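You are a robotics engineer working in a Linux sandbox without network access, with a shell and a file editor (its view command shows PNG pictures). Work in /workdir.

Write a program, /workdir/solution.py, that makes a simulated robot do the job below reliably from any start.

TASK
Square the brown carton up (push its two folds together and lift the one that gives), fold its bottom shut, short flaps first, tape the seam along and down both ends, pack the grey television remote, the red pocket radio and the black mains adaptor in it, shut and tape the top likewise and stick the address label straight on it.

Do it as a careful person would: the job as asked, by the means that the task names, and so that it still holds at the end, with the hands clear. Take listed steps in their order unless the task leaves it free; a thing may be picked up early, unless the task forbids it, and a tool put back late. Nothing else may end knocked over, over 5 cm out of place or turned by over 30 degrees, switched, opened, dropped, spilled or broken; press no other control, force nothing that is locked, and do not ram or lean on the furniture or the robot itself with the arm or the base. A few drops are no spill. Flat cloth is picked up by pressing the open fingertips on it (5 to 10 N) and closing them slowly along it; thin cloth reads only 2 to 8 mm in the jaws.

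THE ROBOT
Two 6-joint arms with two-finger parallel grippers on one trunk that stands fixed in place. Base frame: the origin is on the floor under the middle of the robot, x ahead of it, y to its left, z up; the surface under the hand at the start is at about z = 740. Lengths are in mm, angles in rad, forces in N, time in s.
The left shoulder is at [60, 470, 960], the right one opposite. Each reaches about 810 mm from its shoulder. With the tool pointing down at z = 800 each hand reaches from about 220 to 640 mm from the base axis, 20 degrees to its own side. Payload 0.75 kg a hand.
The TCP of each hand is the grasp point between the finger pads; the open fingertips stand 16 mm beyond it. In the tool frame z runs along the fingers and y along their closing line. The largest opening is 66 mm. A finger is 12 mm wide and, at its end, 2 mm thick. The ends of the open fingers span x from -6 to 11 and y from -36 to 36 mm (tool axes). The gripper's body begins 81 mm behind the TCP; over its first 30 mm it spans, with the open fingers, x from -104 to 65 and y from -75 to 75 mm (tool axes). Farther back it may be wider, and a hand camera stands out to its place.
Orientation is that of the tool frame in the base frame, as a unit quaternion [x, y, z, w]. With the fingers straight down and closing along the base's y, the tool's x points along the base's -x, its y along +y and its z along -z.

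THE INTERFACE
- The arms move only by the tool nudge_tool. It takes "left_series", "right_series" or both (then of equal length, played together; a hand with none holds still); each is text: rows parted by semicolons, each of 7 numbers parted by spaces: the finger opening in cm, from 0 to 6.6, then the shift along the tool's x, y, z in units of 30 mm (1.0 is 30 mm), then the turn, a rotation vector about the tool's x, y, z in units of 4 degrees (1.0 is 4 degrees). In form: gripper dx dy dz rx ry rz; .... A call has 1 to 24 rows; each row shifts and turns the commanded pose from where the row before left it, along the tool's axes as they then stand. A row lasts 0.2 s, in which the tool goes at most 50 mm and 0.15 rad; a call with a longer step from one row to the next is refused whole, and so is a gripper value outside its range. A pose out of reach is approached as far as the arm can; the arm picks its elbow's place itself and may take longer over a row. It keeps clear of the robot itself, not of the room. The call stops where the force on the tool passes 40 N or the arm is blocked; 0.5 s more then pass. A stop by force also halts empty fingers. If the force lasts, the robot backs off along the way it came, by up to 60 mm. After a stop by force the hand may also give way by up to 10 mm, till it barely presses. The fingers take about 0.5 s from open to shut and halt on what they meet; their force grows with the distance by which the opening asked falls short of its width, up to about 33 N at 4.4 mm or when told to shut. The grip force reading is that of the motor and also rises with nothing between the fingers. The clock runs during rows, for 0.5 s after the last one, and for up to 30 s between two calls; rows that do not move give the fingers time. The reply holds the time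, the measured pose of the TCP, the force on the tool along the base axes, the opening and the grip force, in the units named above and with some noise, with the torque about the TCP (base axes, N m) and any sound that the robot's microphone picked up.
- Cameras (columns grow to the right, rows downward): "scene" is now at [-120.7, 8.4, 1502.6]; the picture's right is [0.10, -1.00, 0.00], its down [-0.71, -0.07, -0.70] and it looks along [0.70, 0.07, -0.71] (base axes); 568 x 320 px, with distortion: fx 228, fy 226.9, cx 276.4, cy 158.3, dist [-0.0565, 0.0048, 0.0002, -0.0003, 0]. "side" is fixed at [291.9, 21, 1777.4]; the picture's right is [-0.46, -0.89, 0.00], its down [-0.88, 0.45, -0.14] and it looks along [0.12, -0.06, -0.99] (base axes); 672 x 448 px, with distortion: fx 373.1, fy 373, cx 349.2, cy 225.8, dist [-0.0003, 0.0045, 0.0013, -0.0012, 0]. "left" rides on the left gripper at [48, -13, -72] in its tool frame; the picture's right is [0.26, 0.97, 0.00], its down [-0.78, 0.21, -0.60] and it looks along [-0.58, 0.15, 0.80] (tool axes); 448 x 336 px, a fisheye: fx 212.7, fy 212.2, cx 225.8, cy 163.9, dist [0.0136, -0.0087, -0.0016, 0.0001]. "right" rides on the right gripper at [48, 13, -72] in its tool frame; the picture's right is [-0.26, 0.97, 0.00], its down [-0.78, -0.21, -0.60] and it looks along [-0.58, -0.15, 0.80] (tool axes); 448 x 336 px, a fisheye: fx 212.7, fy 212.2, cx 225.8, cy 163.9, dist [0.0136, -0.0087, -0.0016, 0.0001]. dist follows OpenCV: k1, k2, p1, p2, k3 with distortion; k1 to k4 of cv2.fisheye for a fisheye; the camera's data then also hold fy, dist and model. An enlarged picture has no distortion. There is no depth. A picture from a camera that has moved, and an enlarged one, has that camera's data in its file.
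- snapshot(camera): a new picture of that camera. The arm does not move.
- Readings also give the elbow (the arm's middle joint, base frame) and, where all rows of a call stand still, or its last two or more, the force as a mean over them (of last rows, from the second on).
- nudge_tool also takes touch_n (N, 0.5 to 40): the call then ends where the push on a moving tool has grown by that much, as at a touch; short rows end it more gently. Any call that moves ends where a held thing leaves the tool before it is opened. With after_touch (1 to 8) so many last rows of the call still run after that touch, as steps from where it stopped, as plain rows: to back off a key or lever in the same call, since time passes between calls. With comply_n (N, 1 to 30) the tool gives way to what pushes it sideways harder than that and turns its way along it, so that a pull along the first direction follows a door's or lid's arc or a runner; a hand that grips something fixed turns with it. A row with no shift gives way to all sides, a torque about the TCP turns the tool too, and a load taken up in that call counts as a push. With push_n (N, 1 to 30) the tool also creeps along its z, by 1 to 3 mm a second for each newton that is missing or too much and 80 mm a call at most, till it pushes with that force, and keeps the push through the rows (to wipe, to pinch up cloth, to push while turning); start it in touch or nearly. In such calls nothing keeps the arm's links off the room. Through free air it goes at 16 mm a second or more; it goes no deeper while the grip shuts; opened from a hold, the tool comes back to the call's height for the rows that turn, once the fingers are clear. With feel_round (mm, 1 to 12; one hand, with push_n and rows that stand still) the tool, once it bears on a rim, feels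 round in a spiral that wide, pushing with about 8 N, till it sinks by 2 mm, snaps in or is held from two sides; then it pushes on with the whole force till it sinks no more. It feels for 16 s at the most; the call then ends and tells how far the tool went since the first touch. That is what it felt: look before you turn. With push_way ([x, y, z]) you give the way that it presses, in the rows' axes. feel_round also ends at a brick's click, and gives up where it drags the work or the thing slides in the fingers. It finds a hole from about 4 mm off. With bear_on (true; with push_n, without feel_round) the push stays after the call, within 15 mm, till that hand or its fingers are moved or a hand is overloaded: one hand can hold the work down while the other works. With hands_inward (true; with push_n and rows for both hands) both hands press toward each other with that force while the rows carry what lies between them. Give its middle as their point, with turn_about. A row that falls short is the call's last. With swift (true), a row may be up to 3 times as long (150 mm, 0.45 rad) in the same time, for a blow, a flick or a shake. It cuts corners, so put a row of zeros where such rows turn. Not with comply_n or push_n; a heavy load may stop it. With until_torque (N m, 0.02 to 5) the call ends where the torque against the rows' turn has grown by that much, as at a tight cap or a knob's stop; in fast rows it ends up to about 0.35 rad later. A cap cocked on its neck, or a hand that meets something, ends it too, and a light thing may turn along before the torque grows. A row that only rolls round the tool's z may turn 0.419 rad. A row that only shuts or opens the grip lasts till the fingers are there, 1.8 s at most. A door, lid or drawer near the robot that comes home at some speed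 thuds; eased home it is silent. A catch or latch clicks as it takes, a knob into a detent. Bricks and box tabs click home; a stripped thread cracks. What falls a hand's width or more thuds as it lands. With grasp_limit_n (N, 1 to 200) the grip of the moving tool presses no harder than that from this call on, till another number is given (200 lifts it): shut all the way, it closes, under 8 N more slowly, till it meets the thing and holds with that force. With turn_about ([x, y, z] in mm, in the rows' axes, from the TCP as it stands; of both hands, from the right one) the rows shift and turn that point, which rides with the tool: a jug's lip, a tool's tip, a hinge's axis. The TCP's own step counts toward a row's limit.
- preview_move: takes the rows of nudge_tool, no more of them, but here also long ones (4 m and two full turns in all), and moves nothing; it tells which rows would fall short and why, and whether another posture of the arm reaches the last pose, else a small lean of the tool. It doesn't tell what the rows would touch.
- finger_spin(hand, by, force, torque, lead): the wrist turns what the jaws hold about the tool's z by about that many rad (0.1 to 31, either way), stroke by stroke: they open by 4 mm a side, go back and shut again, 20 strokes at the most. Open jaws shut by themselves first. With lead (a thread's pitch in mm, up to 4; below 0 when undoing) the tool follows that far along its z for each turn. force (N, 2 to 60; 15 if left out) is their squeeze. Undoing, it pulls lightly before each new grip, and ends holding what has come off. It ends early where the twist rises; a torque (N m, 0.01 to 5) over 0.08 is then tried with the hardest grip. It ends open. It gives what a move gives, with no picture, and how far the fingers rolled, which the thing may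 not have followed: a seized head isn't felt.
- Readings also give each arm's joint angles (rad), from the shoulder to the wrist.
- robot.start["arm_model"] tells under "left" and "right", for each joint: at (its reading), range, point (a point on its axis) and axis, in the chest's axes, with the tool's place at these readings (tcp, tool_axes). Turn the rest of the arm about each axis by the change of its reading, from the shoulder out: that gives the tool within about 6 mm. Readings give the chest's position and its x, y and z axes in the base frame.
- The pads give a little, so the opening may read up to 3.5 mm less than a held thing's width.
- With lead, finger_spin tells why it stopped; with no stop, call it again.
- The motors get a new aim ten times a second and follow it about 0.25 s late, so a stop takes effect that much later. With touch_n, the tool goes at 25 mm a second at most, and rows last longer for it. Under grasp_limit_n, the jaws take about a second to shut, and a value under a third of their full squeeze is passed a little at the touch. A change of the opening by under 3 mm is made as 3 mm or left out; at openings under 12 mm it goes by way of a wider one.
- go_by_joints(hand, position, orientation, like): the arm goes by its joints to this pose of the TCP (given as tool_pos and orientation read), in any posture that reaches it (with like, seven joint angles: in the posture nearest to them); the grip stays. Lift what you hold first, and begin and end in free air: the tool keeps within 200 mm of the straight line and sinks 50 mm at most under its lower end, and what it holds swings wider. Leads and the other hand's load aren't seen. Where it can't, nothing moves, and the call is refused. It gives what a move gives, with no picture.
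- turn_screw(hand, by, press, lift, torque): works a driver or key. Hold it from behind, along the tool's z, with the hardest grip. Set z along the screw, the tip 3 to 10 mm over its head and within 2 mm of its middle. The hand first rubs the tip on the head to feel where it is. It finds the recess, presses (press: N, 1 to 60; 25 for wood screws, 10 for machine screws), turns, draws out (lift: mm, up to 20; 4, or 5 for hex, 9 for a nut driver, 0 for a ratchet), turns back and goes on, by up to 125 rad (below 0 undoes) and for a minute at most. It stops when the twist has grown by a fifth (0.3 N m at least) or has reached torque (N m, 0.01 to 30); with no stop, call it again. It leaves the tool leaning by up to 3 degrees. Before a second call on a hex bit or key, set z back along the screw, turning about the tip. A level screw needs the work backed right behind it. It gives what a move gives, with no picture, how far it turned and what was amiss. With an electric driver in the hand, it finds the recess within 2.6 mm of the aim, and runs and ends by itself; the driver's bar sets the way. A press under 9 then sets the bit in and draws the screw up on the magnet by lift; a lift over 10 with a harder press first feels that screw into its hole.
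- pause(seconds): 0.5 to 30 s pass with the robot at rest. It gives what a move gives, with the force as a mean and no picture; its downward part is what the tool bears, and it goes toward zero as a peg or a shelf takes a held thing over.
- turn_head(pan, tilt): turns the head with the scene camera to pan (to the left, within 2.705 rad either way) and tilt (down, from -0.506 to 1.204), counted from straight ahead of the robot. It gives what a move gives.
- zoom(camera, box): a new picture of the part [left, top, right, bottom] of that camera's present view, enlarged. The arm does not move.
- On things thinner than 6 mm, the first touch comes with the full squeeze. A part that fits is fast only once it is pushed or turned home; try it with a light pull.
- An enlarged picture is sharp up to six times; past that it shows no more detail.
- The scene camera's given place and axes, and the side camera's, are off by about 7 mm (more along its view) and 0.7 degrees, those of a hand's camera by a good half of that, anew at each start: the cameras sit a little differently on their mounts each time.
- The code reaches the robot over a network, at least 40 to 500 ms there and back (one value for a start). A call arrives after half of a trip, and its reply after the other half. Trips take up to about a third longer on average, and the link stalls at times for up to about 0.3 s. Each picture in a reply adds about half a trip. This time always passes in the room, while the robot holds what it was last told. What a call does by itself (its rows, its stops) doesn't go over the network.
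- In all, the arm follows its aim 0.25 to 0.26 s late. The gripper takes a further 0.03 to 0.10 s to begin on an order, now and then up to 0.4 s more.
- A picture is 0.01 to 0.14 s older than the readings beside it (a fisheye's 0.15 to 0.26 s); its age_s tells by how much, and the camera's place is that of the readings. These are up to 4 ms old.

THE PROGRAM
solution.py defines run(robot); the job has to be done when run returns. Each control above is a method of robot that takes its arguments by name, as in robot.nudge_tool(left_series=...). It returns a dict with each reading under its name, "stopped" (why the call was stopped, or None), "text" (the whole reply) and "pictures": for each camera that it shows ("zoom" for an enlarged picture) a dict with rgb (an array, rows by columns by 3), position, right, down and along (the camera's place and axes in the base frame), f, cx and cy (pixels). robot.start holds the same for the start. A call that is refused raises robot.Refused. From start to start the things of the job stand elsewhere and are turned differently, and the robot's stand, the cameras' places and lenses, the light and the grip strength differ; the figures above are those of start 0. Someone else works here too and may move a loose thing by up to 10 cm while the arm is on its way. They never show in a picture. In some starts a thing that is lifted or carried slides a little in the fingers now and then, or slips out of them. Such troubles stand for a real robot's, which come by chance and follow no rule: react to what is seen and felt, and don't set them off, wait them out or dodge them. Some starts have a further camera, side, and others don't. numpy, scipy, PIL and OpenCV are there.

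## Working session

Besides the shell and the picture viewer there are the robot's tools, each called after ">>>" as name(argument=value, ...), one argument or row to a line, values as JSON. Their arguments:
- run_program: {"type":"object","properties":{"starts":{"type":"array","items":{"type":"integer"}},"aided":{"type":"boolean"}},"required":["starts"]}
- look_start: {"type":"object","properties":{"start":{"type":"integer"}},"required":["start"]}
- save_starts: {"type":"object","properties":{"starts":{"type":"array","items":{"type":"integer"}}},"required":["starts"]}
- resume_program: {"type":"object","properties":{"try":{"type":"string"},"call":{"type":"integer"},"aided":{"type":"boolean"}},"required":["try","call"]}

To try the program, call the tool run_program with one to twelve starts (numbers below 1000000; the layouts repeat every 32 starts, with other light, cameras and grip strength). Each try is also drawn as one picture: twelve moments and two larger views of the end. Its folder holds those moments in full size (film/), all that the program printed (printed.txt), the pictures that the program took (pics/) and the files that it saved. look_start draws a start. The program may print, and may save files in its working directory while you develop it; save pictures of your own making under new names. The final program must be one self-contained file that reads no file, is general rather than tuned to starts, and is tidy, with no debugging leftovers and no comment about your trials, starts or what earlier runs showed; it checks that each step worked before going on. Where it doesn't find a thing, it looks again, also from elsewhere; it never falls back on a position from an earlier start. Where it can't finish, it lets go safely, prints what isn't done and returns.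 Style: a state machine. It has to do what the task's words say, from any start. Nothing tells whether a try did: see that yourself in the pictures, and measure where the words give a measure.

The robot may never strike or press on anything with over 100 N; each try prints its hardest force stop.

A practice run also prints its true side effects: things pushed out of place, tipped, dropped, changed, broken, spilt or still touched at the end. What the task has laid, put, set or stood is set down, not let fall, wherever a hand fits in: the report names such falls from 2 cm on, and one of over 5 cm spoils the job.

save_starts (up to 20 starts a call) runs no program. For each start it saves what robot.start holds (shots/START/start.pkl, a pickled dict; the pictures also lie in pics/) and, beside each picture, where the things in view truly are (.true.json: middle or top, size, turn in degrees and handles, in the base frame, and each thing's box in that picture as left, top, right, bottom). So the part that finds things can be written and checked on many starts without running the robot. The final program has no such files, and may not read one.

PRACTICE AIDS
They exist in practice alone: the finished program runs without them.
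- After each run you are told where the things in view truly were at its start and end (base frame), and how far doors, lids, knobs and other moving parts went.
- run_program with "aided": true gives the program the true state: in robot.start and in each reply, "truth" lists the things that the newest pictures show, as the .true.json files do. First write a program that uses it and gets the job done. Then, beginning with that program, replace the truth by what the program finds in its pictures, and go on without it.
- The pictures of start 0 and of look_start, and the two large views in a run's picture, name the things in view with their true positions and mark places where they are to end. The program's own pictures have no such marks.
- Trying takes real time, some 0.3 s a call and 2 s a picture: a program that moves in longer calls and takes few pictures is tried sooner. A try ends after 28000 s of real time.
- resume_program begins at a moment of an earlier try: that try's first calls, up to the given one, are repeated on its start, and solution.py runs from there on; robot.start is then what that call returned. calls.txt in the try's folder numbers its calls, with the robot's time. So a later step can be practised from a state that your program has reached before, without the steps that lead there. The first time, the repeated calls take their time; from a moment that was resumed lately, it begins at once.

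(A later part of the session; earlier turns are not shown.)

```bash
cd /workdir; cat ev.sh; ./ev.sh 094 | head -150; wc -l src/*.py
```

```text
#!/bin/bash
# usage: ev.sh run  -> the troubles of each start
for d in /workdir/runs/$1_start*; do echo "${d##*_} $(grep -E '>>|STOP|Error|too many|WATCH' $d/log.txt | sed -E 's/^ +//; s/stopped in row [0-9]+ //; s/the force on the tool passed its limit.*/force/; s/: the held.*/ left/; s/np.float64//g; s/ >>//' | cut -c1-${W:-80} | tr '\n' '|') END $(grep '^==' $d/log.txt | tail -1 | cut -c4-)"; done
start225 #159 roller [5. 9. 0.] 0.89|#161 roller [ 8. -0.  0.] 0.9|#177 roller [12.  5.  0.] 0.51|#227 covered 0.81 0.0 1.0|#258 roller [5. 1. 0.] 0.92|#260 roller [4. 0. 0.] 0.91|#277 roller [14.  5.  0.] 0.46|#329 covered 0.81 0.0 1.0|#360 roller [8. 7. 0.] 0.91|#362 roller [9. 1. 0.] 0.9|#378 roller [ 0. 15.  0.] 0.59|#429 covered 1.0 1.0 1.0|#499 stowed remote [ 0. 36.  0.] 0 0.74|#541 stowed adaptor [ -1. -26.   0.] -1 0.74|#579 stowed radio [ -1. -15.  30.] -91 0.74|#657 roller [5. 3. 0.] 0.9|#659 roller [ 6. -0.  0.] 0.89|#675 roller [7. 7. 0.] 0.85|#726 covered 0.71 1.0 1.0|#758 roller [4. 6. 0.] 0.91|#760 roller [ 5. -0.  0.] 0.88|#776 roller [9. 8. 0.] 0.86|#829 covered 0.71 1.0 1.0|#861 roller [5. 9. 0.] 0.91|#863 roller [ 7. -0.  0.] 0.88|#879 roller [10.  7.  0.] 0.79|#930 covered 1.0 1.0 1.0| END done call 976 t 2004
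start226 #100 STOP (right hand) left|#160 roller [2. 7. 0.] 0.87|#162 roller [1. 1. 0.] 0.88|#178 roller [11.  7.  0.] 0.67|#227 covered 1.0 1.0 1.0|#295 stowed remote [ 4. 36.  0.] 1 0.82|#328 STOP (right hand) left|#328 pack: the arm was (right hand) left|#356 stowed adaptor [  2. -26.   0.] -1 0.8|#369 STOP (left hand) left|#369 pack: the arm was (left hand) left|#410 stowed radio [  1. -12.  30.] -90 0.6|#440 STOP (right hand) left|#501 roller [2. 6. 0.] 0.83|#503 roller [-1.  2.  0.] 0.83|#519 roller [10. 15.  0.] 0.79|#571 covered 1.0 1.0 1.0| END done call 616 t 1059
start227 #100 STOP (right hand) left|#160 roller [2. 3. 0.] 0.91|#162 roller [ 1. -0.  0.] 0.9|#178 roller [14.  5.  0.] 0.5|#228 covered 1.0 1.0 1.0|#298 stowed remote [ 1. 38.  0.] 1 0.75|#339 stowed adaptor [ -3. -22.   0.] -1 0.77|#360 stowed radio [  3. -10.  30.] -90 0.76|#438 roller [2. 8. 0.] 0.9|#440 roller [3. 0. 0.] 0.89|#456 roller [11.  3.  0.] 0.64|#506 covered 1.0 0.8 1.0|#538 roller [2. 1. 0.] 0.9|#540 roller [0. 0. 0.] 0.89|#556 roller [13.  2.  0.] 0.67|#566 STOP (left hand): force|#610 covered 1.0 0.8 1.0|#642 roller [2. 4. 0.] 0.91|#644 roller [2. 1. 0.] 0.91|#662 roller [13.  5.  0.] 0.69|#711 covered 1.0 1.0 1.0| END done call 757 t 1338
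start228 #123 STOP (right hand) left|#161 roller [3. 0. 0.] 0.89|#163 roller [4. 0. 0.] 0.89|#179 roller [16. -0.  0.] 0.47|#231 covered 1.0 1.0 1.0|#290 pack: a finger is not down beside the adaptor|#317 stowed adaptor [  0. -26.   0.] 0 0.82|#355 stowed remote [ 3. 38.  0.] 1 0.83|#394 stowed radio [-10.  -1.  30.] -87 0.77|#472 roller [5. 5. 0.] 0.85|#474 roller [ 6. -0.  0.] 0.85|#491 roller [9. 4. 0.] 0.84|#542 covered 1.0 1.0 1.0| END done call 587 t 1128
start230 #101 STOP (right hand) left|#192 roller [-3.  9.  0.] 0.9|#194 roller [-2. -0.  0.] 0.91|#211 roller [16.  5.  0.] 0.62|#263 covered 1.0 1.0 1.0|#350 stowed remote [ 7. 36.  0.] 2 0.75|#393 stowed adaptor [ -0. -24.   0.] 1 0.78|#414 stowed radio [  3. -10.  30.] -88 0.72|#433 STOP (right hand) left|#494 roller [-0. 11.  0.] 0.9|#496 roller [ 1. -0.  0.] 0.9|#511 roller [8. 6. 0.] 0.85|#564 covered 1.0 1.0 1.0| END done call 609 t 1206
start233 #100 STOP (right hand) left|#159 roller [3. 7. 0.] 0.91|#161 roller [ 4. -0.  0.] 0.91|#179 roller [16.  7.  0.] 0.55|#229 covered 0.62 1.0 1.0|#259 roller [2. 8. 0.] 0.91|#261 roller [4. 0. 0.] 0.92|#279 roller [16.  5.  0.] 0.55|#332 covered 0.62 1.0 1.0|#362 roller [4. 7. 0.] 0.91|#364 roller [3. 0. 0.] 0.91|#381 roller [11. 11.  0.] 0.59|#431 covered 1.0 1.0 1.0|#439 STOP (right hand): force|#502 stowed adaptor [  1. -23.   0.] -1 0.85|#540 stowed remote [-0. 39.  0.] 2 0.74|#578 stowed radio [-10.  -4.  30.] -87 0.69|#656 roller [2. 6. 0.] 0.89|#658 roller [3. 1. 0.] 0.88|#676 roller [7. 5. 0.] 0.85|#728 covered 1.0 1.0 1.0| END done call 773 t 1450
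start236 #156 STOP (right hand) left|#156 take_gun: the arm was (right hand) left|#173 roller [ 9. 13.  0.] 0.84|#175 roller [9. 1. 0.] 0.89|#193 roller [5. 9. 0.] 0.5|#198 tape: the roller is not on the lid|#226 covered 0.33 0.0 0.2|#231 STOP (right hand) left|#269 roller [ 2. 10.  0.] 0.89|#271 roller [4. 0. 0.] 0.9|#288 roller [8. 5. 0.] 0.71|#340 covered 1.0 1.0 1.0|#425 stowed remote [ 4. 37.  0.] 1 0.81|#465 stowed adaptor [ -3. -25.   0.] -1 0.77|#486 stowed radio [  2. -16.  30.] -91 0.77|#572 roller [ 9. 13.  0.] 0.84|#574 roller [10.  0.  0.] 0.86|#591 roller [11.  9.  0.] 0.78|#644 covered 1.0 1.0 1.0| END done call 690 t 1272
start242 #102 STOP (right hand) left|#161 roller [-4. 25.  0.] 0.87|#163 roller [-4.  2.  0.] 0.87|#180 roller [13.  2.  0.] 0.68|#231 covered 1.0 0.4 1.0|#261 roller [ 3. 27.  0.] 0.84|#263 roller [3. 3. 0.] 0.85|#280 roller [16.  8.  0.] 0.68|#333 covered 1.0 0.6 1.0|#363 roller [ 1. 24.  0.] 0.84|#365 roller [-1.  3.  0.] 0.88|#384 roller [16. 11.  0.] 0.75|#439 covered 1.0 0.4 1.0|#469 roller [-0. 26.  0.] 0.84|#471 roller [1. 1. 0.] 0.87|#489 roller [14.  8.  0.] 0.65|#542 covered 1.0 0.4 1.0|#572 roller [-1. 26.  0.] 0.84|#574 roller [-1.  2.  0.] 0.87|#592 roller [12.  7.  0.] 0.72|#644 covered 1.0 0.4 1.0|#674 roller [11. 27.  0.] 0.8|#676 roller [-2.  3.  0.] 0.88|#693 roller [16.  4.  0.] 0.7|#747 covered 1.0 0.4 1.0|#777 roller [12. 28.  0.] 0.8|#779 roller [-1.  3.  0.] 0.87|#798 roller [15.  5.  0.] 0.71|#853 covered 1.0 0.4 1.0|#853 check_tape: the tape does not stick|#868 covered 1.0 0.6 1.0|#868 check_tape: the tape does not stick|#884 covered 1.0 0.4 1.0|#884 check_tape: the tape does not stick|#899 covered 1.0 0.4 1.0|#899 check_tape: the tape does not stick|#914 covered 1.0 0.6 1.0|#914 check_tape: the tape does not stick|#916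 Not done: bottom shut and taped, things packed, top shut and taped, label s|too many setbacks| END check_tape call 901 t 1519
start245 #101 STOP (right hand) left|#125 STOP (right hand) left|#162 roller [2. 3. 0.] 0.8|#164 roller [2. 1. 0.] 0.79|#181 roller [16.  1.  0.] 0.49|#231 covered 1.0 1.0 1.0|#281 stowed remote [ 1. 38.  0.] 1 0.76|#315 STOP (right hand) left|#315 pack: the arm was (right hand) left|#341 stowed adaptor [  0. -27.   0.] -1 0.81|#365 stowed radio [  1. -10.  30.] -90 0.78|#451 roller [ 3. 10.  0.] 0.85|#453 roller [5. 0. 0.] 0.85|#470 roller [5. 4. 0.] 0.84|#522 covered 1.0 1.0 1.0| END done call 567 t 1048
start247 #62 STOP (right hand): force|#162 roller [2. 5. 0.] 0.83|#164 roller [0. 0. 0.] 0.83|#181 roller [8. 8. 0.] 0.51|#233 covered 0.81 0.8 1.0|#264 roller [ 4. 17.  0.] 0.82|#266 roller [6. 0. 0.] 0.82|#285 roller [11. 15.  0.] 0.51|#340 covered 0.81 0.8 1.0|#370 roller [4. 9. 0.] 0.86|#372 roller [2. 1. 0.] 0.87|#389 roller [11.  8.  0.] 0.51|#441 covered 0.95 1.0 1.0|#493 stowed remote [-2. 39.  0.] 0 0.7|#534 stowed adaptor [  0. -23.   0.] -1 0.76|#557 stowed radio [  0. -13.  30.] -90 0.74|#643 roller [2. 6. 0.] 0.81|#645 roller [4. 1. 0.] 0.8|#664 roller [ 4. 10.  0.] 0.71|#719 covered 0.71 1.0 1.0|#751 roller [1. 7. 0.] 0.79|#753 roller [ 2. -0.  0.] 0.81|#772 roller [16. 10.  0.] 0.73|#827 covered 0.81 1.0 1.0|#859 roller [3. 7. 0.] 0.83|#861 roller [ 4. -0.  0.] 0.82|#879 roller [ 6. 11.  0.] 0.69|#931 covered 1.0 1.0 1.0| END done call 977 t 1671
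start248 #160 roller [4. 6. 0.] 0.85|#162 roller [ 5. -0.  0.] 0.86|#179 roller [10.  8.  0.] 0.6|#228 covered 1.0 1.0 1.0|#295 stowed adaptor [  6. -26.   0.] 2 0.76|#373 stowed remote [ 2. 38.  0.] 0 0.77|#394 stowed radio [12. -7. 30.] -89 0.75|#472 roller [8. 8. 0.] 0.87|#474 roller [8. 0. 0.] 0.88|#491 roller [12.  7.  0.] 0.72|#543 covered 1.0 1.0 1.0| END done call 589 t 1210
start251 #101 STOP (right hand) left|#125 STOP (right hand) left|#163 roller [-6.  8.  0.] 0.87|#165 roller [-6.  1.  0.] 0.86|#181 roller [16.  6.  0.] 0.8|#231 covered 1.0 1.0 1.0|#318 stowed remote [ 6. 40.  0.] 1 0.76|#359 stowed adaptor [  3. -25.   0.] -1 0.83|#378 stowed radio [36. 59. 30.] -67 0.54|#408 STOP (right hand) left|#432 STOP (right hand) left|#471 roller [-1. 11.  0.] 0.86|#473 roller [-2.  1.  0.] 0.86|#490 roller [5. 5. 0.] 0.81|#524 return_gun: the arm was held up|#549 covered 1.0 1.0 1.0| END done call 594 t 1116
  368 src/a_base.py
  137 src/b_things.py
  363 src/c_vision.py
  121 src/d_eyes.py
  878 src/e_job.py
 1867 total
```

```bash
cd /workdir; ls runs/094_start242; cat runs/094_start242/printed.txt | head -80; wc runs/094_start242/log.txt
```

```text
calls.txt
data
film
film.png
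log.txt
pics
printed.txt
solution.py
  923 10557 53747 runs/094_start242/log.txt
```

```bash
cd /workdir; cat src/e_job.py
```

```text
# ---------------------------------------------------------------- the job

# The state to go on from after a trouble, where it is not the same one.
RESUME = {'square': 'find_carton', 'arrange': 'find_carton', 'stand': 'find_carton', 'fold_long': 'check_tape',
          'check_lid': 'check_tape', 'tape': 'fetch_gun', 'return_gun': 'fetch_gun',
          'turn_over': 'find_side', 'stick_label': 'check_label', 'press_label': 'check_label'}
STEPS = 'carton squared', 'bottom shut and taped', 'things packed', 'top shut and taped', 'label stuck on'


class Job:
    """The state machine. Each state is a method that does one step, checks it and names the next state."""

    def __init__(self, robot):
        self.arms = Arms(robot)
        self.eyes = Eyes(self.arms)
        self.state = 'survey'
        self.steps_done = 0
        self.setbacks, self.strips = collections.Counter(), collections.Counter()
        self.upright = self.gun_out = False
        self.flaps = [0, 0, 0, 0]
        self.packed = []
        self.skew = self.tilt = 0
        self.site = self.box = self.gun_home = self.carried = self.put_back = None

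    def run(self):
        for _ in range(150):
            if self.state == 'done':
                return
            self.step()
        self.give_up()

    def step(self):
        try:
            self.state = getattr(self, self.state)()
        except Trouble as trouble:
            print('%s: %s' % (self.state, trouble))
            self.setbacks[self.state, self.upright] += 1
            if self.setbacks[self.state, self.upright] > (12 if self.state == 'pack' else 4):
                self.state = self.give_up()
            else:
                self.let_go(('right',) if self.state == 'take_gun' else HANDS)
                self.state = RESUME.get(self.state, self.state)

    def give_up(self):
        self.let_go(HANDS)
        print('Not done: ' + ', '.join(STEPS[self.steps_done:]))
        return 'done'

    def let_go(self, hands):
        """Sets down what is held, and takes the hands up and out of the way."""
        arms = self.arms
        actions = [self.set_down] if arms.held else []
        for hand in hands:
            actions += [functools.partial(self.withdraw, hand), functools.partial(arms.park, hand)]
        for action in actions:
            try:
                action()
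            except Trouble as trouble:
                print('letting go: %s' % trouble)
            arms.held = None

    def set_down(self):
        self.arms.grip(self.arms.held, 0)
        if self.arms.width(self.arms.held) > 8:
            self.put_back()

    def withdraw(self, hand):
        arms = self.arms
        if not arms.parked(hand):
            arms.grip(hand, min(66, arms.width(hand) + 14))
            self.rise(hand, 1020 - arms.tip(hand)[2])

    def rise(self, hand, by):
        """Goes up, and as far towards the shoulder as the arm's reach asks."""
        p, axes = self.arms.target(hand)
        inward = unit(at_height(SHOULDER[hand] - p, 0))
        for back in range(0, 200, 10):
            if reaches(hand, [(p + max(by, 0) * Z + back * inward, axes)]):
                return self.arms.shift(hand, max(by, 0) * Z + back * inward)

    # ------------------------------------------------------------ setting the carton up

    def survey(self):
        self.eyes.calibrate()
        self.eyes.find('label')
        return 'arrange'

    def item_outlines(self):
        return np.concatenate([self.eyes.find(name).outline(*size[:2]) for name, size in ITEMS.items()])

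    def choose_site(self, leftmost, yaw):
        """Where the carton is to stand: before the label feeder and clear of the things that go into it."""
        site = Place([np.clip(self.eyes.seen['label'].origin[0] - 254, 350, 405), leftmost, TABLE], yaw)
        room = site.local(self.item_outlines())[:, 1].min() - HALF_WIDE - 22
        self.site = Place(site.origin + min(0, room) * Y, site.yaw)

    @staticmethod
    def backing(flat, across, up, tilt):
        """The left hand's pose beside the flat carton's left fold."""
        return by_tip(flat.at(0, HALF_FLAT + across, up), leaning(-flat.v, tilt, -flat.u))

    def arrange(self):
        """Slides the flat carton to where both hands have room and reach at its folds."""
        flat, items, label = self.eyes.find('flat carton'), self.item_outlines(), self.eyes.seen['label']
        gun = self.gun_home = self.eyes.find('gun')
        others = np.concatenate([Place(label.at(26), label.yaw).outline(130, 125), Place(gun.at(-120, -25), gun.yaw).outline(130, 30),
                                 gun.origin + circle(55, 0)[:, 0]])

        def room(place):
            """How much more room there is than the hands and the opening carton need."""
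            left, right = (Place(place.at(0, side * HALF_FLAT), place.yaw) for side in (1, -1))
            return min(left.distance(items, 50, 80) - 2, right.distance(others, 20, 70) - 5, place.distance(items, 243, 373) - 22,
                       place.distance(others, 243, 373) - 8, place.origin[0] - max(label.origin[0] - 264, 365))

        def tilts(place, spare):
            return [tilt for tilt in (14, 18, 22, 26, 30)
                    if reaches('left', [self.backing(place, 12, up, tilt) for up in (-2, 60)], spare)]

        if room(flat) > -2 * self.setbacks['slides'] and tilts(flat, 4) and abs(flat.yaw) < 16:
            self.tilt = tilts(flat, 4)[0]
            return 'square'
        self.setbacks['slides'] += 1
        require(self.setbacks['slides'] < 7, 'the flat carton does not go where there is room')
        places = [Place(flat.origin + [x, y, 0], yaw)
                  for x in range(-130, 41, 10) for y in range(-90, 91, 10) for yaw in range(-12, 13, 4)]
        costs = [60 * max(0, 10 - room(place)) + np.linalg.norm(place.origin - flat.origin) + 2 * abs(place.yaw - flat.yaw)
                 for place in places]
        nearest = [(costs[i], places[i]) for i in np.argsort(costs)[:300]]
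        goal = min(nearest, key=lambda option: option[0] + 5 * min(tilts(option[1], 14), default=200))[1]
        if np.linalg.norm(goal.origin - flat.origin) + 2 * abs(goal.yaw - flat.yaw) < 12 and tilts(flat, 4):
            self.tilt = tilts(flat, 4)[0]
            return 'square'
        self.slide(flat, goal)
        self.eyes.seen['flat carton'] = goal
        return 'arrange'

    def slide(self, flat, goal):
        """Presses the fingertips on the flat carton and rubs it to and fro, for it turns only while it slides."""
        arms, legs = self.arms, 1 + int(abs(goal.yaw - flat.yaw) / 2)
        way = [Place(flat.origin + (goal.origin - flat.origin) * k / legs + 11 * (-1)**k * X, flat.yaw + (goal.yaw - flat.yaw) * k / legs)
               for k in range(1, legs)]

        def on(place, up):
            return by_tip(place.at(0, -20, up), leaning(place.u, 0, place.v))

        arms.fly({'right': on(flat, 90)}, {'right': 66})
        arms.go('right', on(flat, 25))
        arms.creep({'right': [on(flat, 7)]})
        arms.press({'right': -12 * Z})
        arms.go('right', *[on(place, arms.tip('right')[2] - TABLE) for place in way + [goal]], speed=50, steady=True)
        arms.shift('right', 90 * Z)
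        arms.park('right')

    def square(self):
        """The left hand backs one fold. The right pushes the other, lifts it and leads it over, past upright."""
        arms, flat = self.arms, self.eyes.seen['flat carton']
        pusher = leaning(flat.v, 11, flat.v)

        def left(across, up, tilt=0):
            return self.backing(flat, across, up, max(tilt, self.tilt))

        def right(across, up):
            return by_tip(flat.at(0, across + 3 - HALF_FLAT, up), pusher)

        def arc(angle, up=0):
            return right((160.5 if angle < 70 else 163.5) - 140 * cosd(angle), 140.5 * sind(angle) + up)

        arms.fly({'left': left(12, 60), 'right': right(-2, 60)}, {'left': 40, 'right': 21})
        moved = self.eyes.shifted('flat carton', 8, 0.35)
        require(not moved, 'the flat carton has been moved')
        arms.move({'left': [left(12, 12)], 'right': [right(-2, 16)]}, speed=80)
        arms.creep({'left': [left(12, -2)], 'right': [right(-2, 3)]})
        arms.go('right', right(22, 3), right(30, 10), right(30, 31), right(32, 41), speed=40, steady=True)
        rise = ((25, 20, 0), (40, 28, 1), (55, 34, 3), (68, 38, 8), (78, 42, 16), (88, 46, 24), (96, 48, 28))
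        arms.move({'right': [arc(angle) for angle, _, _ in rise],
                   'left': [left(12 - 0.15 * up, 2 + up, tilt) for _, tilt, up in rise]}, speed=70)
        arms.go('right', arc(96, -5))
        arms.go('left', left(82, 80, 48), left(150, 180, 35))
        arms.go('right', *[arc(angle) for angle in (100, 110, 120, 130)], speed=70)
        arms.call('pause', seconds=7)
        arms.go('right', *[arc(angle, 8) for angle in (120, 110, 100, 90, 80)], speed=60)
        arms.shift('right', 100 * Z - 10 * flat.v)
        arms.park()
        return 'stand'

    def find_carton(self):
        """Sees whether the carton lies flat, lies open or stands."""
        flat = self.eyes.seen.get('flat carton', Place([450, -220, TABLE], 0))
        view = self.eyes.look(flat.at(up=60), 700)
        scores = {'arrange': SHAPES['flat carton'].locate(view, flat, 120, 30).score + 0.05,
                  'stand': fit_tube(view, Place(flat.at(0, 75), flat.yaw), 120).score}
        if self.site:
            scores['fold_short'] = fit_open_box(view, self.on_site(), 120, self.flaps).score
        return max(scores, key=scores.get)

    def stand(self):
        """Takes the lying tube by its upper bottom flap and stands it on its top flaps."""
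        arms, flat = self.arms, self.eyes.seen['flat carton']
        tube = self.eyes.search('opened carton', fit_tube, Place(flat.at(0, 75), flat.yaw), 480, 0.55)
        require(abs(tube.lean) < 20, 'the carton is not square')
        self.steps_done = 1
        self.choose_site(-175, -10)
        pivot, goal = tube.at(121), self.site.at(0, HALF_WIDE)

        def pose(part, tip, back=0):
            axes = rot(Z, tube.yaw + (self.site.yaw - 90 - tube.yaw) * part) @ rot(Y, tip)
            p = pivot + (goal - pivot) * min(1, 1.5 * part) + axes @ [-211 - back, 0, 155.3]
            return p, axes @ frame(rot(Y, 15 - tip / 6) @ X, -Z)

        def raised(pose, by):
            return pose[0] + by * Z, pose[1]

        arms.fly({'right': raised(pose(0, 0, 70), 120)}, {'right': 50})
        arms.go('right', pose(0, 0, 70))
        arms.creep({'right': [pose(0, 0)]}, speed=90)
        arms.grip('right', 0)
        arms.go('right', *[raised(pose(*step), 8) for step in ((0, 15), (0.15, 30), (0.4, 45), (0.65, 58), (0.85, 68), (1, 76))])
        arms.go('right', pose(1, 83))
        arms.creep({'right': [pose(1, 90)]})
        arms.grip('right', 40)
        arms.shift('right', 90 * Z)
        arms.park('right')
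        self.box = self.on_site()
        self.find_box()
        return 'fold_short'

    # ------------------------------------------------------------ folding

    def on_site(self):
        """The middle of the rim, at the height of the upper long flaps' hinges, of a carton on its site."""
        return Place(self.site.at(up=WALL + (CARD if self.upright else FLAP)), self.site.yaw)

    def find_box(self, shut=False):
        guess = self.box or self.on_site()
        if shut:
            self.box = self.eyes.search('shut carton', fit_shut_box, guess, 420, 0.37, (24, 110), self.eyes.look_twice)
        else:
            self.box = self.eyes.search('open carton', lambda *where: fit_open_box(*where, self.flaps), guess, 440, 0.55)
        return self.box

    def fold_short(self):
        for which, end in enumerate((-1, 1)):
            for creases in range(4):
                box = self.centred_box()
                angle = box.flaps[which] if self.flaps[which] else 0
                if angle > 72:
                    break
                require(creases < 3, 'a short flap does not stay down')
                self.crease_short(box, end, angle)
                self.arms.park('right')
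                self.flaps[which] = 86
        return 'fold_long'

    def centred_box(self):
        """Finds the open carton. If it has strayed, takes it by its right long flap and drags it back to its site."""
        arms, box, site = self.arms, self.find_box(), self.on_site()
        if np.linalg.norm(box.origin - site.origin) < 22 and abs(box.yaw - site.yaw) < 8:
            return box

        def on_flap(place, angle, up=0):
            return by_tip(place.at(0, 55 * sind(angle) - 77, 55 * cosd(angle) - 4 + up), leaning(place.u, 0, place.v))

        arms.fly({'right': on_flap(box, self.flaps[3], 70)}, {'right': 60})
        arms.creep({'right': [on_flap(box, self.flaps[3]), on_flap(box, 0)]})
        arms.grip('right', 0)
        arms.go('right', on_flap(site, 0), speed=50, spin=15, steady=True)
        arms.grip('right', 40)
        arms.shift('right', 70 * Z)
        arms.park('right')
        self.box, self.flaps[3] = site, self.flaps[3] / 3
        return self.find_box()

    def crease_short(self, box, end, start):
        """Turns a short flap in by pinching it, lays it flat and then overbends it, so that it stays down."""
        arms, out = self.arms, end * box.u
        lean = 0.12 if end > 0 else 0
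        hinge = box.at(110 * end, 8 + 70 * lean, -4.5)

        def axes(tilt):
            return frame(out * sind(tilt) - Z * cosd(tilt) + lean * box.v, -box.u)

        def on_flap(angle, radius, tilt, opening, up=0):
            face = hinge + radius * (Z * cosd(angle) - out * sind(angle)) + CARD * (out * cosd(angle) + Z * sind(angle))
            return by_tip(face - opening / 2 * (out * cosd(tilt) + Z * sind(tilt)) + up * Z, axes(tilt))

        def over(inward, up):
            return by_tip(hinge - inward * out + up * Z, axes(0))

        def creep(*poses):
            arms.creep({'right': poses})

        arms.fly({'right': over(start / 2, 100)}, {'right': 64 if start else 50})
        creep(over(start / 2 - 2, 54))
        arms.grip('right', 0)
        creep(*[on_flap(angle, 54, angle, CARD, -1) for angle in (8, 16, 25)])
        creep(*[on_flap(angle, 54, angle, CARD, -2) for angle in (33, 42, 52)])
        for opening, angle, radius, tilt in (16, 64, 50, 46), (34, 77, 46, 20), (45, 88, 44, 0):
            arms.grip('right', opening)
            creep(on_flap(angle, radius, tilt, opening))
        creep(on_flap(105, 43, 0, 45))
        arms.go('right', over(60, 30), over(45, 80), over(10, 80), grip=52)
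        arms.go('right', over(10, 10), speed=90)
        creep(over(9, -24))
        arms.grip('right', 18)
        arms.call('pause', seconds=30)
        arms.grip('right', 44)
        arms.go('right', over(14, 100))

    def beside_flap(self, box, hand, angle, off=0.0, radius=55):
        """The pose with a fingertip on the outer face of a long flap, or off it."""
        side = 1 if hand == 'left' else -1
        tip = box.at(0, side * (75 - radius * sind(angle) + (9.5 + off) * cosd(angle)), radius * cosd(angle) + CARD * sind(angle))
< truncated lines 315-586 >
...):
            poses = {h: [] for h in HANDS}
            for roll, clear in steps:
                part, tilt = roll / 180, 86 + roll / 18
                height = HALF_LONG * sind(roll) + max(106 * cosd(roll), -65 * cosd(roll)) + clear
                axis = Place(at_height(box.origin + (self.site.origin - box.origin) * part, TABLE + height),
                             box.yaw + (self.site.yaw - box.yaw) * part)
                rolled = rot(Z, axis.yaw) @ rot(Y, 15 - roll) @ leaning(Y, tilt, X)
                poses['left'].append(by_tip(axis.at(0, HALF_WIDE + off + 3, 4), leaning(heading(axis.yaw - 90 + lean), 62, axis.u)))
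                poses['right'].append(by_tip(axis.at(0, -HALF_WIDE - off), rolled))
            return poses

        def squeeze():
            return sum(side * (arms.pose(h)[0] - arms.target(h)[0]) @ box.v for h, side in zip(HANDS, (1, -1)))

        arms.fly({h: poses[0] for h, poses in hands(50, (0, 110)).items()}, {'left': 0, 'right': 64})
        arms.move(hands(25, (0, 3)))
        arms.creep(hands(8, (0, 0)))
        off = -2
        for _ in range(4):
            arms.move(hands(off, (0, 0)), speed=30, steady=True)
            if squeeze() > 9:
                break
            off -= (11 - squeeze()) / 2
        arms.move(hands(off, (0, 25)), speed=80, steady=True)
        for rolls in np.arange(15, 181, 15).reshape(6, 2):
            arms.move(hands(off, *[(roll, 22) for roll in rolls]), speed=100, spin=30, steady=True)
        arms.move(hands(off, (180, -1)), speed=40, steady=True)
        arms.move(hands(22, (180, 4)), speed=60)
        arms.move(hands(45, (180, 130)))
        arms.park()
        return 'find_side'

    def find_side(self):
        """Sees whether the taped bottom is still up or the carton stands on it."""
        view = self.eyes.look(self.site.at(up=100), 650)
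        taped = fit_shut_box(view, self.box, 110)
        upright = fit_open_box(view, Place(self.site.at(up=WALL + CARD), self.site.yaw), 110, [0, 0, 0, 0])
        if view.taped(taped, SEAM).mean() > 0.6 and taped.score > upright.score:
            self.box = taped
            self.setbacks['turns'] += 1
            require(self.setbacks['turns'] < 4, 'the carton does not turn over')
            return 'turn_over'
        require(upright.score > 0.55, 'the carton does not stand on its bottom')
        self.upright, self.box, self.flaps = True, upright, [0, 0, 0, 0]
        return 'spread'

    def spread(self):
        """Bends the long flaps outward, which makes room for the hand."""
        arms, box = self.arms, self.centred_box()

        def both(*steps):
            return {h: [self.beside_flap(box, h, angle * part, *rest) for angle, *rest in steps] for h, part in zip(HANDS, (0.72, 1))}

        inside = {h: poses[0] for h, poses in both((0, -38)).items()}
        arms.fly({h: (p + 60 * Z, axes) for h, (p, axes) in inside.items()}, {'left': 60, 'right': 50})
        arms.move(both((0, -38)))
        arms.move(both((-15, -22), (-30, -22), (-45, -22, 50), (-60, -30, 45)), speed=60)
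        arms.call('pause', seconds=2)
        arms.move({h: [(arms.target(h)[0] + 110 * Z, arms.target(h)[1])] for h in HANDS})
        arms.park()
        self.flaps[2:] = -15, -28
        return 'pack'

    def way_to(self, hand, item, along, twist, tilt):
        """Tool poses down to a grip on a thing beside the carton, keeping off the edge of its open flap."""
        place = Place(item.at(along), item.yaw + twist)
        across = self.box.local(place.origin)[1]
        entry = place.origin + np.sign(across) * max(0, 188 - abs(across)) * self.box.v
        high = entry + (205 * Z - 50 * self.box.v if hand == 'right' else 140 * Z)
        tips = high, entry + 120 * Z, entry + 45 * Z, place.at(up=45), place.at(up=7)
        return [by_tip(tip, leaning(place.u, tilt, place.v)) for tip in tips]

    def pack(self):
        """The right hand stows what it can take, and the left passes it the rest. The radio goes in last, on top."""
        box = self.find_box()
        if self.carried and not self.lies_outside(self.carried):
            self.packed.append(self.carried)
        self.carried = None
        items = {name: self.eyes.find(name) for name in ITEMS if name not in self.packed}
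        if not items:
            self.steps_done = 3
            return 'fold_short'

        def takes(hand, name, item, along, twist, tilt):
            fingers = Place(item.at(along), item.yaw + twist).grid((-10 - tilt / 2, 0, 10), (-40, -33, 33, 40))
            return gap(items, name, fingers) > 3 and reaches(hand, self.way_to(hand, item, along, twist, tilt))

        def relays(name):
            length, width, _ = ITEMS[name]
            for across, ahead in itertools.product((195, 210, 180, 165, 225, 240), (0, 20, 40, 60)):
                relay = Place(at_height(box.at(length / 2 - 115 + ahead, across), TABLE), 0)
                outline = relay.grid(np.linspace(-length, length, 16) / 2, (-width / 2 - 10, 0, width / 2 + 10))
                if gap(items, name, outline) > 3 and takes('right', name, relay, *GRIP):
                    yield relay

        due = sorted(items.keys() - {'radio'} or items, key=lambda name: items[name].origin[1] + 0.5 * items[name].origin[0])
        in_the_way = [name for name in items if name not in due and box.local(items[name].origin)[1] > 0]
        for names in due, in_the_way:
            for name in names:
                if takes('right', name, items[name], *GRIP):
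                    if name in due:
                        self.stow(name, items[name])
                    else:
                        self.shift_item('right', name, items[name], GRIP)
                    return 'pack'
            for off, name, twist, tilt in itertools.product((0, 0.1, -0.1, 0.2, -0.2, 0.3, -0.3), names, (0, -12, -24), (0, 10, 20, 30, 38)):
                grip = off * ITEMS[name][0], twist, tilt
                if (ITEMS[name][1] < 50 or not twist) and takes('left', name, items[name], *grip):
                    for relay in relays(name):
                        if takes('left', name, relay, grip[0], 0, tilt):
                            self.shift_item('left', name, items[name], grip, relay)
                            return 'pack'
        self.push_apart(items)
        raise Trouble('there was no room to take the things')

    def push_apart(self, items):
        """Pushes one of the things along its length, to where it has the most room."""
        feeder, pushes = self.eyes.seen['label'].origin[0], []
        for name, way, by, hand, tilt in itertools.product(items, (1, -1), (40, 70, 100), HANDS, (0, 20)):
            item, (length, width, _) = items[name], ITEMS[name]
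            start, end, goal = (Place(item.at(way * along), item.yaw) for along in (-length / 2 - 25, by - length / 2 - 8, by))
            tips = start.at(up=150), start.at(up=10), end.at(up=10), end.at(-10 * way, 0, 150)
            poses = [by_tip(tip, leaning(item.u, tilt, item.v)) for tip in tips]
            free = gap(items, name, start.outline(24, 30)) > 5 and min(abs(self.box.local(tip)[1]) for tip in tips) > 160
            if free and 75 + length / 2 < feeder - goal.origin[0] < 365 - length / 2 and reaches(hand, poses):
                pushes.append((min(30, gap(items, name, goal.outline(length, width))) - by / 20 - tilt / 20, hand, poses))
        if pushes:
            _, hand, poses = max(pushes, key=lambda push: push[0])
            self.arms.fly({hand: poses[0]}, {hand: 20})
            self.arms.go(hand, *poses[1:], speed=70)

    def lies_outside(self, name):
        try:
            return self.box.distance(self.eyes.find(name).origin[None], 2 * HALF_LONG, 2 * HALF_WIDE) > 0
        except Trouble:
            return False

    def pick(self, hand, name, item, grip):
        """Takes a thing across its width and lifts it. Gives the fingertips' height over its underside.

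        Close beside the carton the hand brushes its flap, so the carton is then looked for again.
        """
        arms = self.arms
        way = self.way_to(hand, item, *grip)
        arms.fly({hand: way[0]}, {hand: 66})
        arms.go(hand, way[1])
        way = self.way_to(hand, self.eyes.confirm(name, hand), *grip)
        arms.go(hand, *way[2:4])
        arms.settle(hand, within=1.5)
        arms.creep({hand: way[4:]})
        height = arms.tip(hand)[2] - TABLE
        require(height < ITEMS[name][2] - 6, 'a finger is not down beside the %s' % name)
        arms.grip(hand, 0, rows=4)
        self.check_hold(hand, name, ITEMS[name][1])

        def put_back():
            if np.linalg.norm(arms.pose(hand)[0] - way[3][0]) > 90:
                self.rise(hand, TABLE + 205 - arms.tip(hand)[2])
                arms.go(hand, *way[:2])
            arms.go(hand, *way[2:])
            arms.grip(hand, 66)
            arms.go(hand, *way[3::-1])

        arms.held, self.put_back = hand, put_back
        arms.go(hand, *way[3:1:-1])
        self.check_hold(hand, name, ITEMS[name][1])
        if hand == 'right':
            arms.go(hand, *way[1::-1])
            if abs(self.box.local(item.origin)[1]) < 175:
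                arms.play({hand: swing(arms.aim[hand], PARK[hand])})
                self.find_box()
        else:
            arms.shift(hand, OVER_THINGS)
        return height

    def shift_item(self, hand, name, item, grip, spot=None):
        """Sets a thing down on a spot, or else on the carton's right."""
        arms = self.arms
        height = self.pick(hand, name, item, grip)
        spot = spot or Place(at_height(self.box.at(10, -205), TABLE), 0)
        way = self.way_to(hand, spot, grip[0], 0, grip[2])
        arms.go(hand, *(way[:2] if hand == 'right' else [(way[2][0] + OVER_THINGS, way[2][1])]), *way[2:4])
        self.check_hold(hand, name, ITEMS[name][1])
        arms.creep({hand: [by_tip(spot.at(grip[0], 0, height - 1), way[4][1])]})
        arms.held, self.eyes.seen[name] = None, spot
        arms.grip(hand, 66)
        arms.go(hand, *way[3::-1])
        arms.park(hand)

    def stow(self, name, item):
        arms = self.arms
        across, turn, bed, lean = STOWED[name]
        height = self.pick('right', name, item, GRIP)
        floor = Place(at_height(self.box.origin, TABLE + 2 * CARD), self.box.yaw)
        axes = rot(floor.u, lean) @ rot(Z, turn) @ leaning(floor.u, GRIP[2], floor.v)
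        down = [by_tip(floor.at(0, across * part, up), axes) for part, up in ((0.6, 200), (0.8, 100), (1, 35 + bed))]
        self.carried = name
        arms.go('right', down[0])
        self.check_hold('right', name, ITEMS[name][1])
        arms.go('right', *down[1:], speed=90)
        arms.creep({'right': [by_tip(floor.at(0, across, bed + height + abs(lean) / 3), axes)]}, speed=40)
        arms.held = None
        arms.grip('right', min(66, ITEMS[name][1] + 12))
        arms.go('right', *down[::-1])
        arms.grip('right', 66)
        stowed = SHAPES[name].locate(self.eyes.snapshot('right'), Place(floor.at(0, across, bed), floor.yaw + turn), 50, 30)
        print('stowed', name, floor.local(stowed.origin).round(), round(stowed.yaw - floor.yaw), round(stowed.score, 2))
        arms.park('right')
        if stowed.score > 0.65:
            self.packed.append(name)
            self.carried = None

    # ------------------------------------------------------------ labelling

    def take_label(self):
        """Gets a finger under the end that stands out from the feeder, bends that end up, pinches it and peels."""
        arms, label = self.arms, self.eyes.find('label')
        axes = leaning(label.u, 35, -label.u)

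        def under(bend, opening, back=0.0, up=0.0, lean=0):
            end = label.at(22 * (1 - cosd(bend)) - 57 - back, 0, 22 * sind(bend) + up)
            return end - 2 * axes[:, 2] - opening / 2 * axes[:, 1], rot(label.v, -lean) @ axes @ rot(Y, -self.skew)

        peeling = (50, 0, -5, 20), (50, 0, -20, 90, 13), (50, 0, 10, 140, 13)
        for self.skew in 0, 4, 8, 12, 16:
            if reaches('right', [under(*step) for step in ((50, 30),) + peeling], 5):
                break
        arms.fly({'right': under(0, 30, 40, 100)}, {'right': 30})
        arms.go('right', under(0, 30, 22, 20))
        arms.creep({'right': [under(0, 30, 18)]})
        arms.creep({'right': [under(0, 30)]})
        arms.creep({'right': [under(20, 30), under(35, 30), under(50, 30)]}, speed=30)
        arms.creep({'right': [under(50, 0, 0, 2)]}, {'right': 0}, speed=30)
        arms.grip('right', 0)
        arms.go('right', *[under(*step) for step in peeling], speed=50)
        return 'stick_label'

    def label_place(self):
        return Place(self.box.at(0, 27, CARD), self.box.yaw)

    def stick_label(self):
        """Sets the label's free end on the lid, lays the rest down towards the robot and draws the fingers off."""
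        arms, spot = self.arms, self.label_place()

        def holding(along, up, tilt=58):
            p, axes = by_tip(spot.at(along, 0, up), leaning(spot.u, tilt, -spot.u))
            return p, axes @ rot(Y, -self.skew)

        arms.go('right', holding(30, 130, 35), holding(-5, 95))
        for angles in (45,), (60, 74), (86,):
            arms.creep({'right': [holding(62 - 99 * sind(angle), 99 * cosd(angle) + 2) for angle in angles]})
        arms.grip('right', 12)
        arms.creep({'right': [holding(-48, 11), holding(-75, 11)]}, speed=40)
        arms.shift('right', 70 * Z)
        return 'press_label'

    def press_label(self):
        """Presses the label on, spot by spot, along its sides and along its middle."""
        arms, spot = self.arms, self.label_place()

        def on(along, up):
            return by_tip(spot.at(along, 0, up), leaning(spot.u, 0, spot.v))

        arms.fly({'right': on(0, 70)}, {'right': 56})
        for opening in 56, 18:
            arms.go('right', on(0, 15), grip=opening)
            arms.creep({'right': [on(0, -3)]})
            arms.press({'right': -9 * Z})
            along = 0
            for following in 16, 32, 48, -16, -32, -48:
                arms.go('right', on(along, 18), on(following, 18), on(following, -3), on(following, -3), steady=True)
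                along = following
            arms.go('right', on(along, 20))
        arms.go('right', on(0, 120))
        arms.park()
        return 'check_label'

    def check_label(self):
        self.find_box(shut=True)
        spot = self.label_place()
        label = SHAPES['stuck label'].locate(self.eyes.look(spot.origin, 300), spot, 50, 30)
        if label.score < 0.7:
            self.setbacks['labels'] += 1
            require(self.setbacks['labels'] < 4, 'the label is not on the carton')
            return 'take_label'
        if abs(label.yaw - spot.yaw) > 5:
            print('Not done: the label is %.0f degrees askew' % abs(label.yaw - spot.yaw))
        return 'done'


def run(robot):
    Job(robot).run()
```

```bash
cd /workdir; cat t16.py; ls runs/094_start242/data | head -60; grep -n "def taped" -A45 src/c_vision.py
```

```text
from show import *
ims=[]
for d in data(sys.argv[1]):
    if len(d['views'])<2: continue
    box=Place(d['box']['origin'],d['box']['yaw']); front,back=d['views'][-2:]
    if back.camera!='right': continue
    s=lambda v,sp:''.join('#' if v.taped(box,[p]) else '.' for p in sp)
    print(d['file'][9:20],d['upright']*1,'far',s(back,[(HALF_LONG,-k) for k in range(58,3,-6)]),'lid',s(front,[(a,CARD) for a in range(108,-109,-6)]),'near',s(front,[(-HALF_LONG,-k) for k in range(4,60,6)]))
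    if len(sys.argv)<3: continue
    A,C=np.meshgrid(np.arange(125,-126,-1.),np.arange(50,-51,-1.),indexing='ij')
    def rect(v,P): uv=v.pixels(P).astype(np.float32); return cv2.remap(v.rgb,uv[...,0],uv[...,1],cv2.INTER_LINEAR)
    lid=rect(front,box.origin+A[...,None]*box.u+C[...,None]*box.v+CARD*Z)
    D,C=np.meshgrid(np.arange(0,80.),np.arange(50,-51,-1.),indexing='ij')
    near=rect(front,box.at(-HALF_LONG)-D[...,None]*Z+C[...,None]*box.v); far=rect(back,box.at(HALF_LONG)-D[...,None]*Z+C[...,None]*box.v)[::-1]
    im=Image.fromarray(np.vstack([far,lid,near])); ImageDraw.Draw(im).text((3,3),d['file'][9:20],fill=(0,255,255)); ims.append(im)
if ims: sheet(ims,13,101)
033_label.pkl
035_flat-carton.pkl
037_remote.pkl
039_radio.pkl
041_adaptor.pkl
043_gun.pkl
051_flat-carton.pkl
052_remote.pkl
053_radio.pkl
054_adaptor.pkl
055_gun.pkl
068_after-square.pkl
069_opened-carton.pkl
070_remote.pkl
073_radio.pkl
074_adaptor.pkl
085_open-carton.pkl
086_open-carton.pkl
109_open-carton.pkl
110_open-carton.pkl
131_open-carton.pkl
148_shut-carton.pkl
149_after-check_lid.pkl
150_gun.pkl
154_gun.pkl
207_after-tape.pkl
219_misc.pkl
224_shut-carton.pkl
231_after-check_tape.pkl
248_shut-carton.pkl
249_after-check_lid.pkl
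250_gun.pkl
254_gun.pkl
310_after-tape.pkl
321_misc.pkl
326_shut-carton.pkl
333_after-check_tape.pkl
350_shut-carton.pkl
351_after-check_lid.pkl
352_gun.pkl
356_gun.pkl
416_after-tape.pkl
427_misc.pkl
432_shut-carton.pkl
439_after-check_tape.pkl
456_shut-carton.pkl
457_after-check_lid.pkl
458_gun.pkl
462_gun.pkl
519_after-tape.pkl
530_misc.pkl
535_shut-carton.pkl
542_after-check_tape.pkl
559_shut-carton.pkl
560_after-check_lid.pkl
561_gun.pkl
565_gun.pkl
621_after-tape.pkl
632_misc.pkl
637_shut-carton.pkl
62:    def taped(self, box, spots):
63-        """Which of the spots (along, up) on the carton's middle line are redder than the card either side, or shine."""
64-        image = np.log(cv2.GaussianBlur(self.rgb, (0, 0), 0.8) + 5.0)
65-        middle, *sides = (np.array([self.sample(image, box.grid([along], acrosses, up)).mean(0) for along, up in spots])
66-                          for acrosses in ((-12, -6, 6, 12), (-36, -40, -44), (36, 40, 44)))
67-        gain = middle - sides
68-        return ((gain[..., 0] - gain.min(2) > 0.07) | (gain.max(2) > 0.05)).all(0)
69-
70-    def edges(self, pieces, blur):
71-        """From 0 to 1, how clearly an edge runs along each straight piece, given by its two ends."""
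72-        if blur not in self.slopes:
73-            fine = cv2.resize(np.log(self.rgb.astype(np.float32) + 25), None, fx=2, fy=2, interpolation=cv2.INTER_CUBIC)
74-            fine = cv2.GaussianBlur(fine, (0, 0), 2 * blur)
75-            slope = np.stack(np.gradient(fine, axis=(1, 0)), 2) * 5 * np.hypot(blur, 0.8)
76-            self.slopes[blur] = np.pad(slope[1:-1, 1:-1], ((1, 1), (1, 1), (0, 0), (0, 0)))
77-        slope = self.slopes[blur]
78-        ends = (2 * self.pixels(pieces) + 1).astype(np.float32)
79-        run = ends[..., 1, :] - ends[..., 0, :]
80-        mean = 0
81-        for part in 0.1, 0.3, 0.5, 0.7, 0.9:
82-            spot = np.clip((ends[..., 0, :] + part * run).astype(int), 0, np.array(slope.shape[1::-1]) - 1)
83-            mean = mean + slope[spot[..., 1], spot[..., 0]] / 5
84-        run = (run / (np.linalg.norm(run, axis=-1, keepdims=True) + 1e-6))[..., None]
85-        across = np.linalg.norm(mean[..., 0, :] * run[..., 1, :] - mean[..., 1, :] * run[..., 0, :], axis=-1)
86-        along = np.linalg.norm((mean * run).sum(-2), axis=-1)
87-        strength = np.maximum(0, across - along)
88-        return np.where(abs(mean).any((-1, -2)), strength / (strength + 0.15), 0.4)
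89-
90-
91-class Views:
92-    """Several pictures, taken as one. They are blurred a little, since cameras never agree exactly."""
93-
94-    def __init__(self, *views):
95-        self.views = views
96-
97-    def shade(self, name, points):
98-        return np.mean([view.shade(name, points) for view in self.views], 0)
99-
100-    def edges(self, pieces, blur):
101-        return np.mean([view.edges(pieces, max(blur, 1.5)) for view in self.views], 0)
102-
103-
104-# ---------------------------------------------------------------- self-calibration
105-
106-HAND_ERROR = np.r_[4, 4, 4, np.array([0.5, 0.5, 0.5, 1.2, 0.5, 0.7, 3, 3, 3]) * DEG]
107-USUAL_ERROR = np.r_[HAND_ERROR, HAND_ERROR, 7, 7, 7, np.full(3, 0.7 * DEG)]
```

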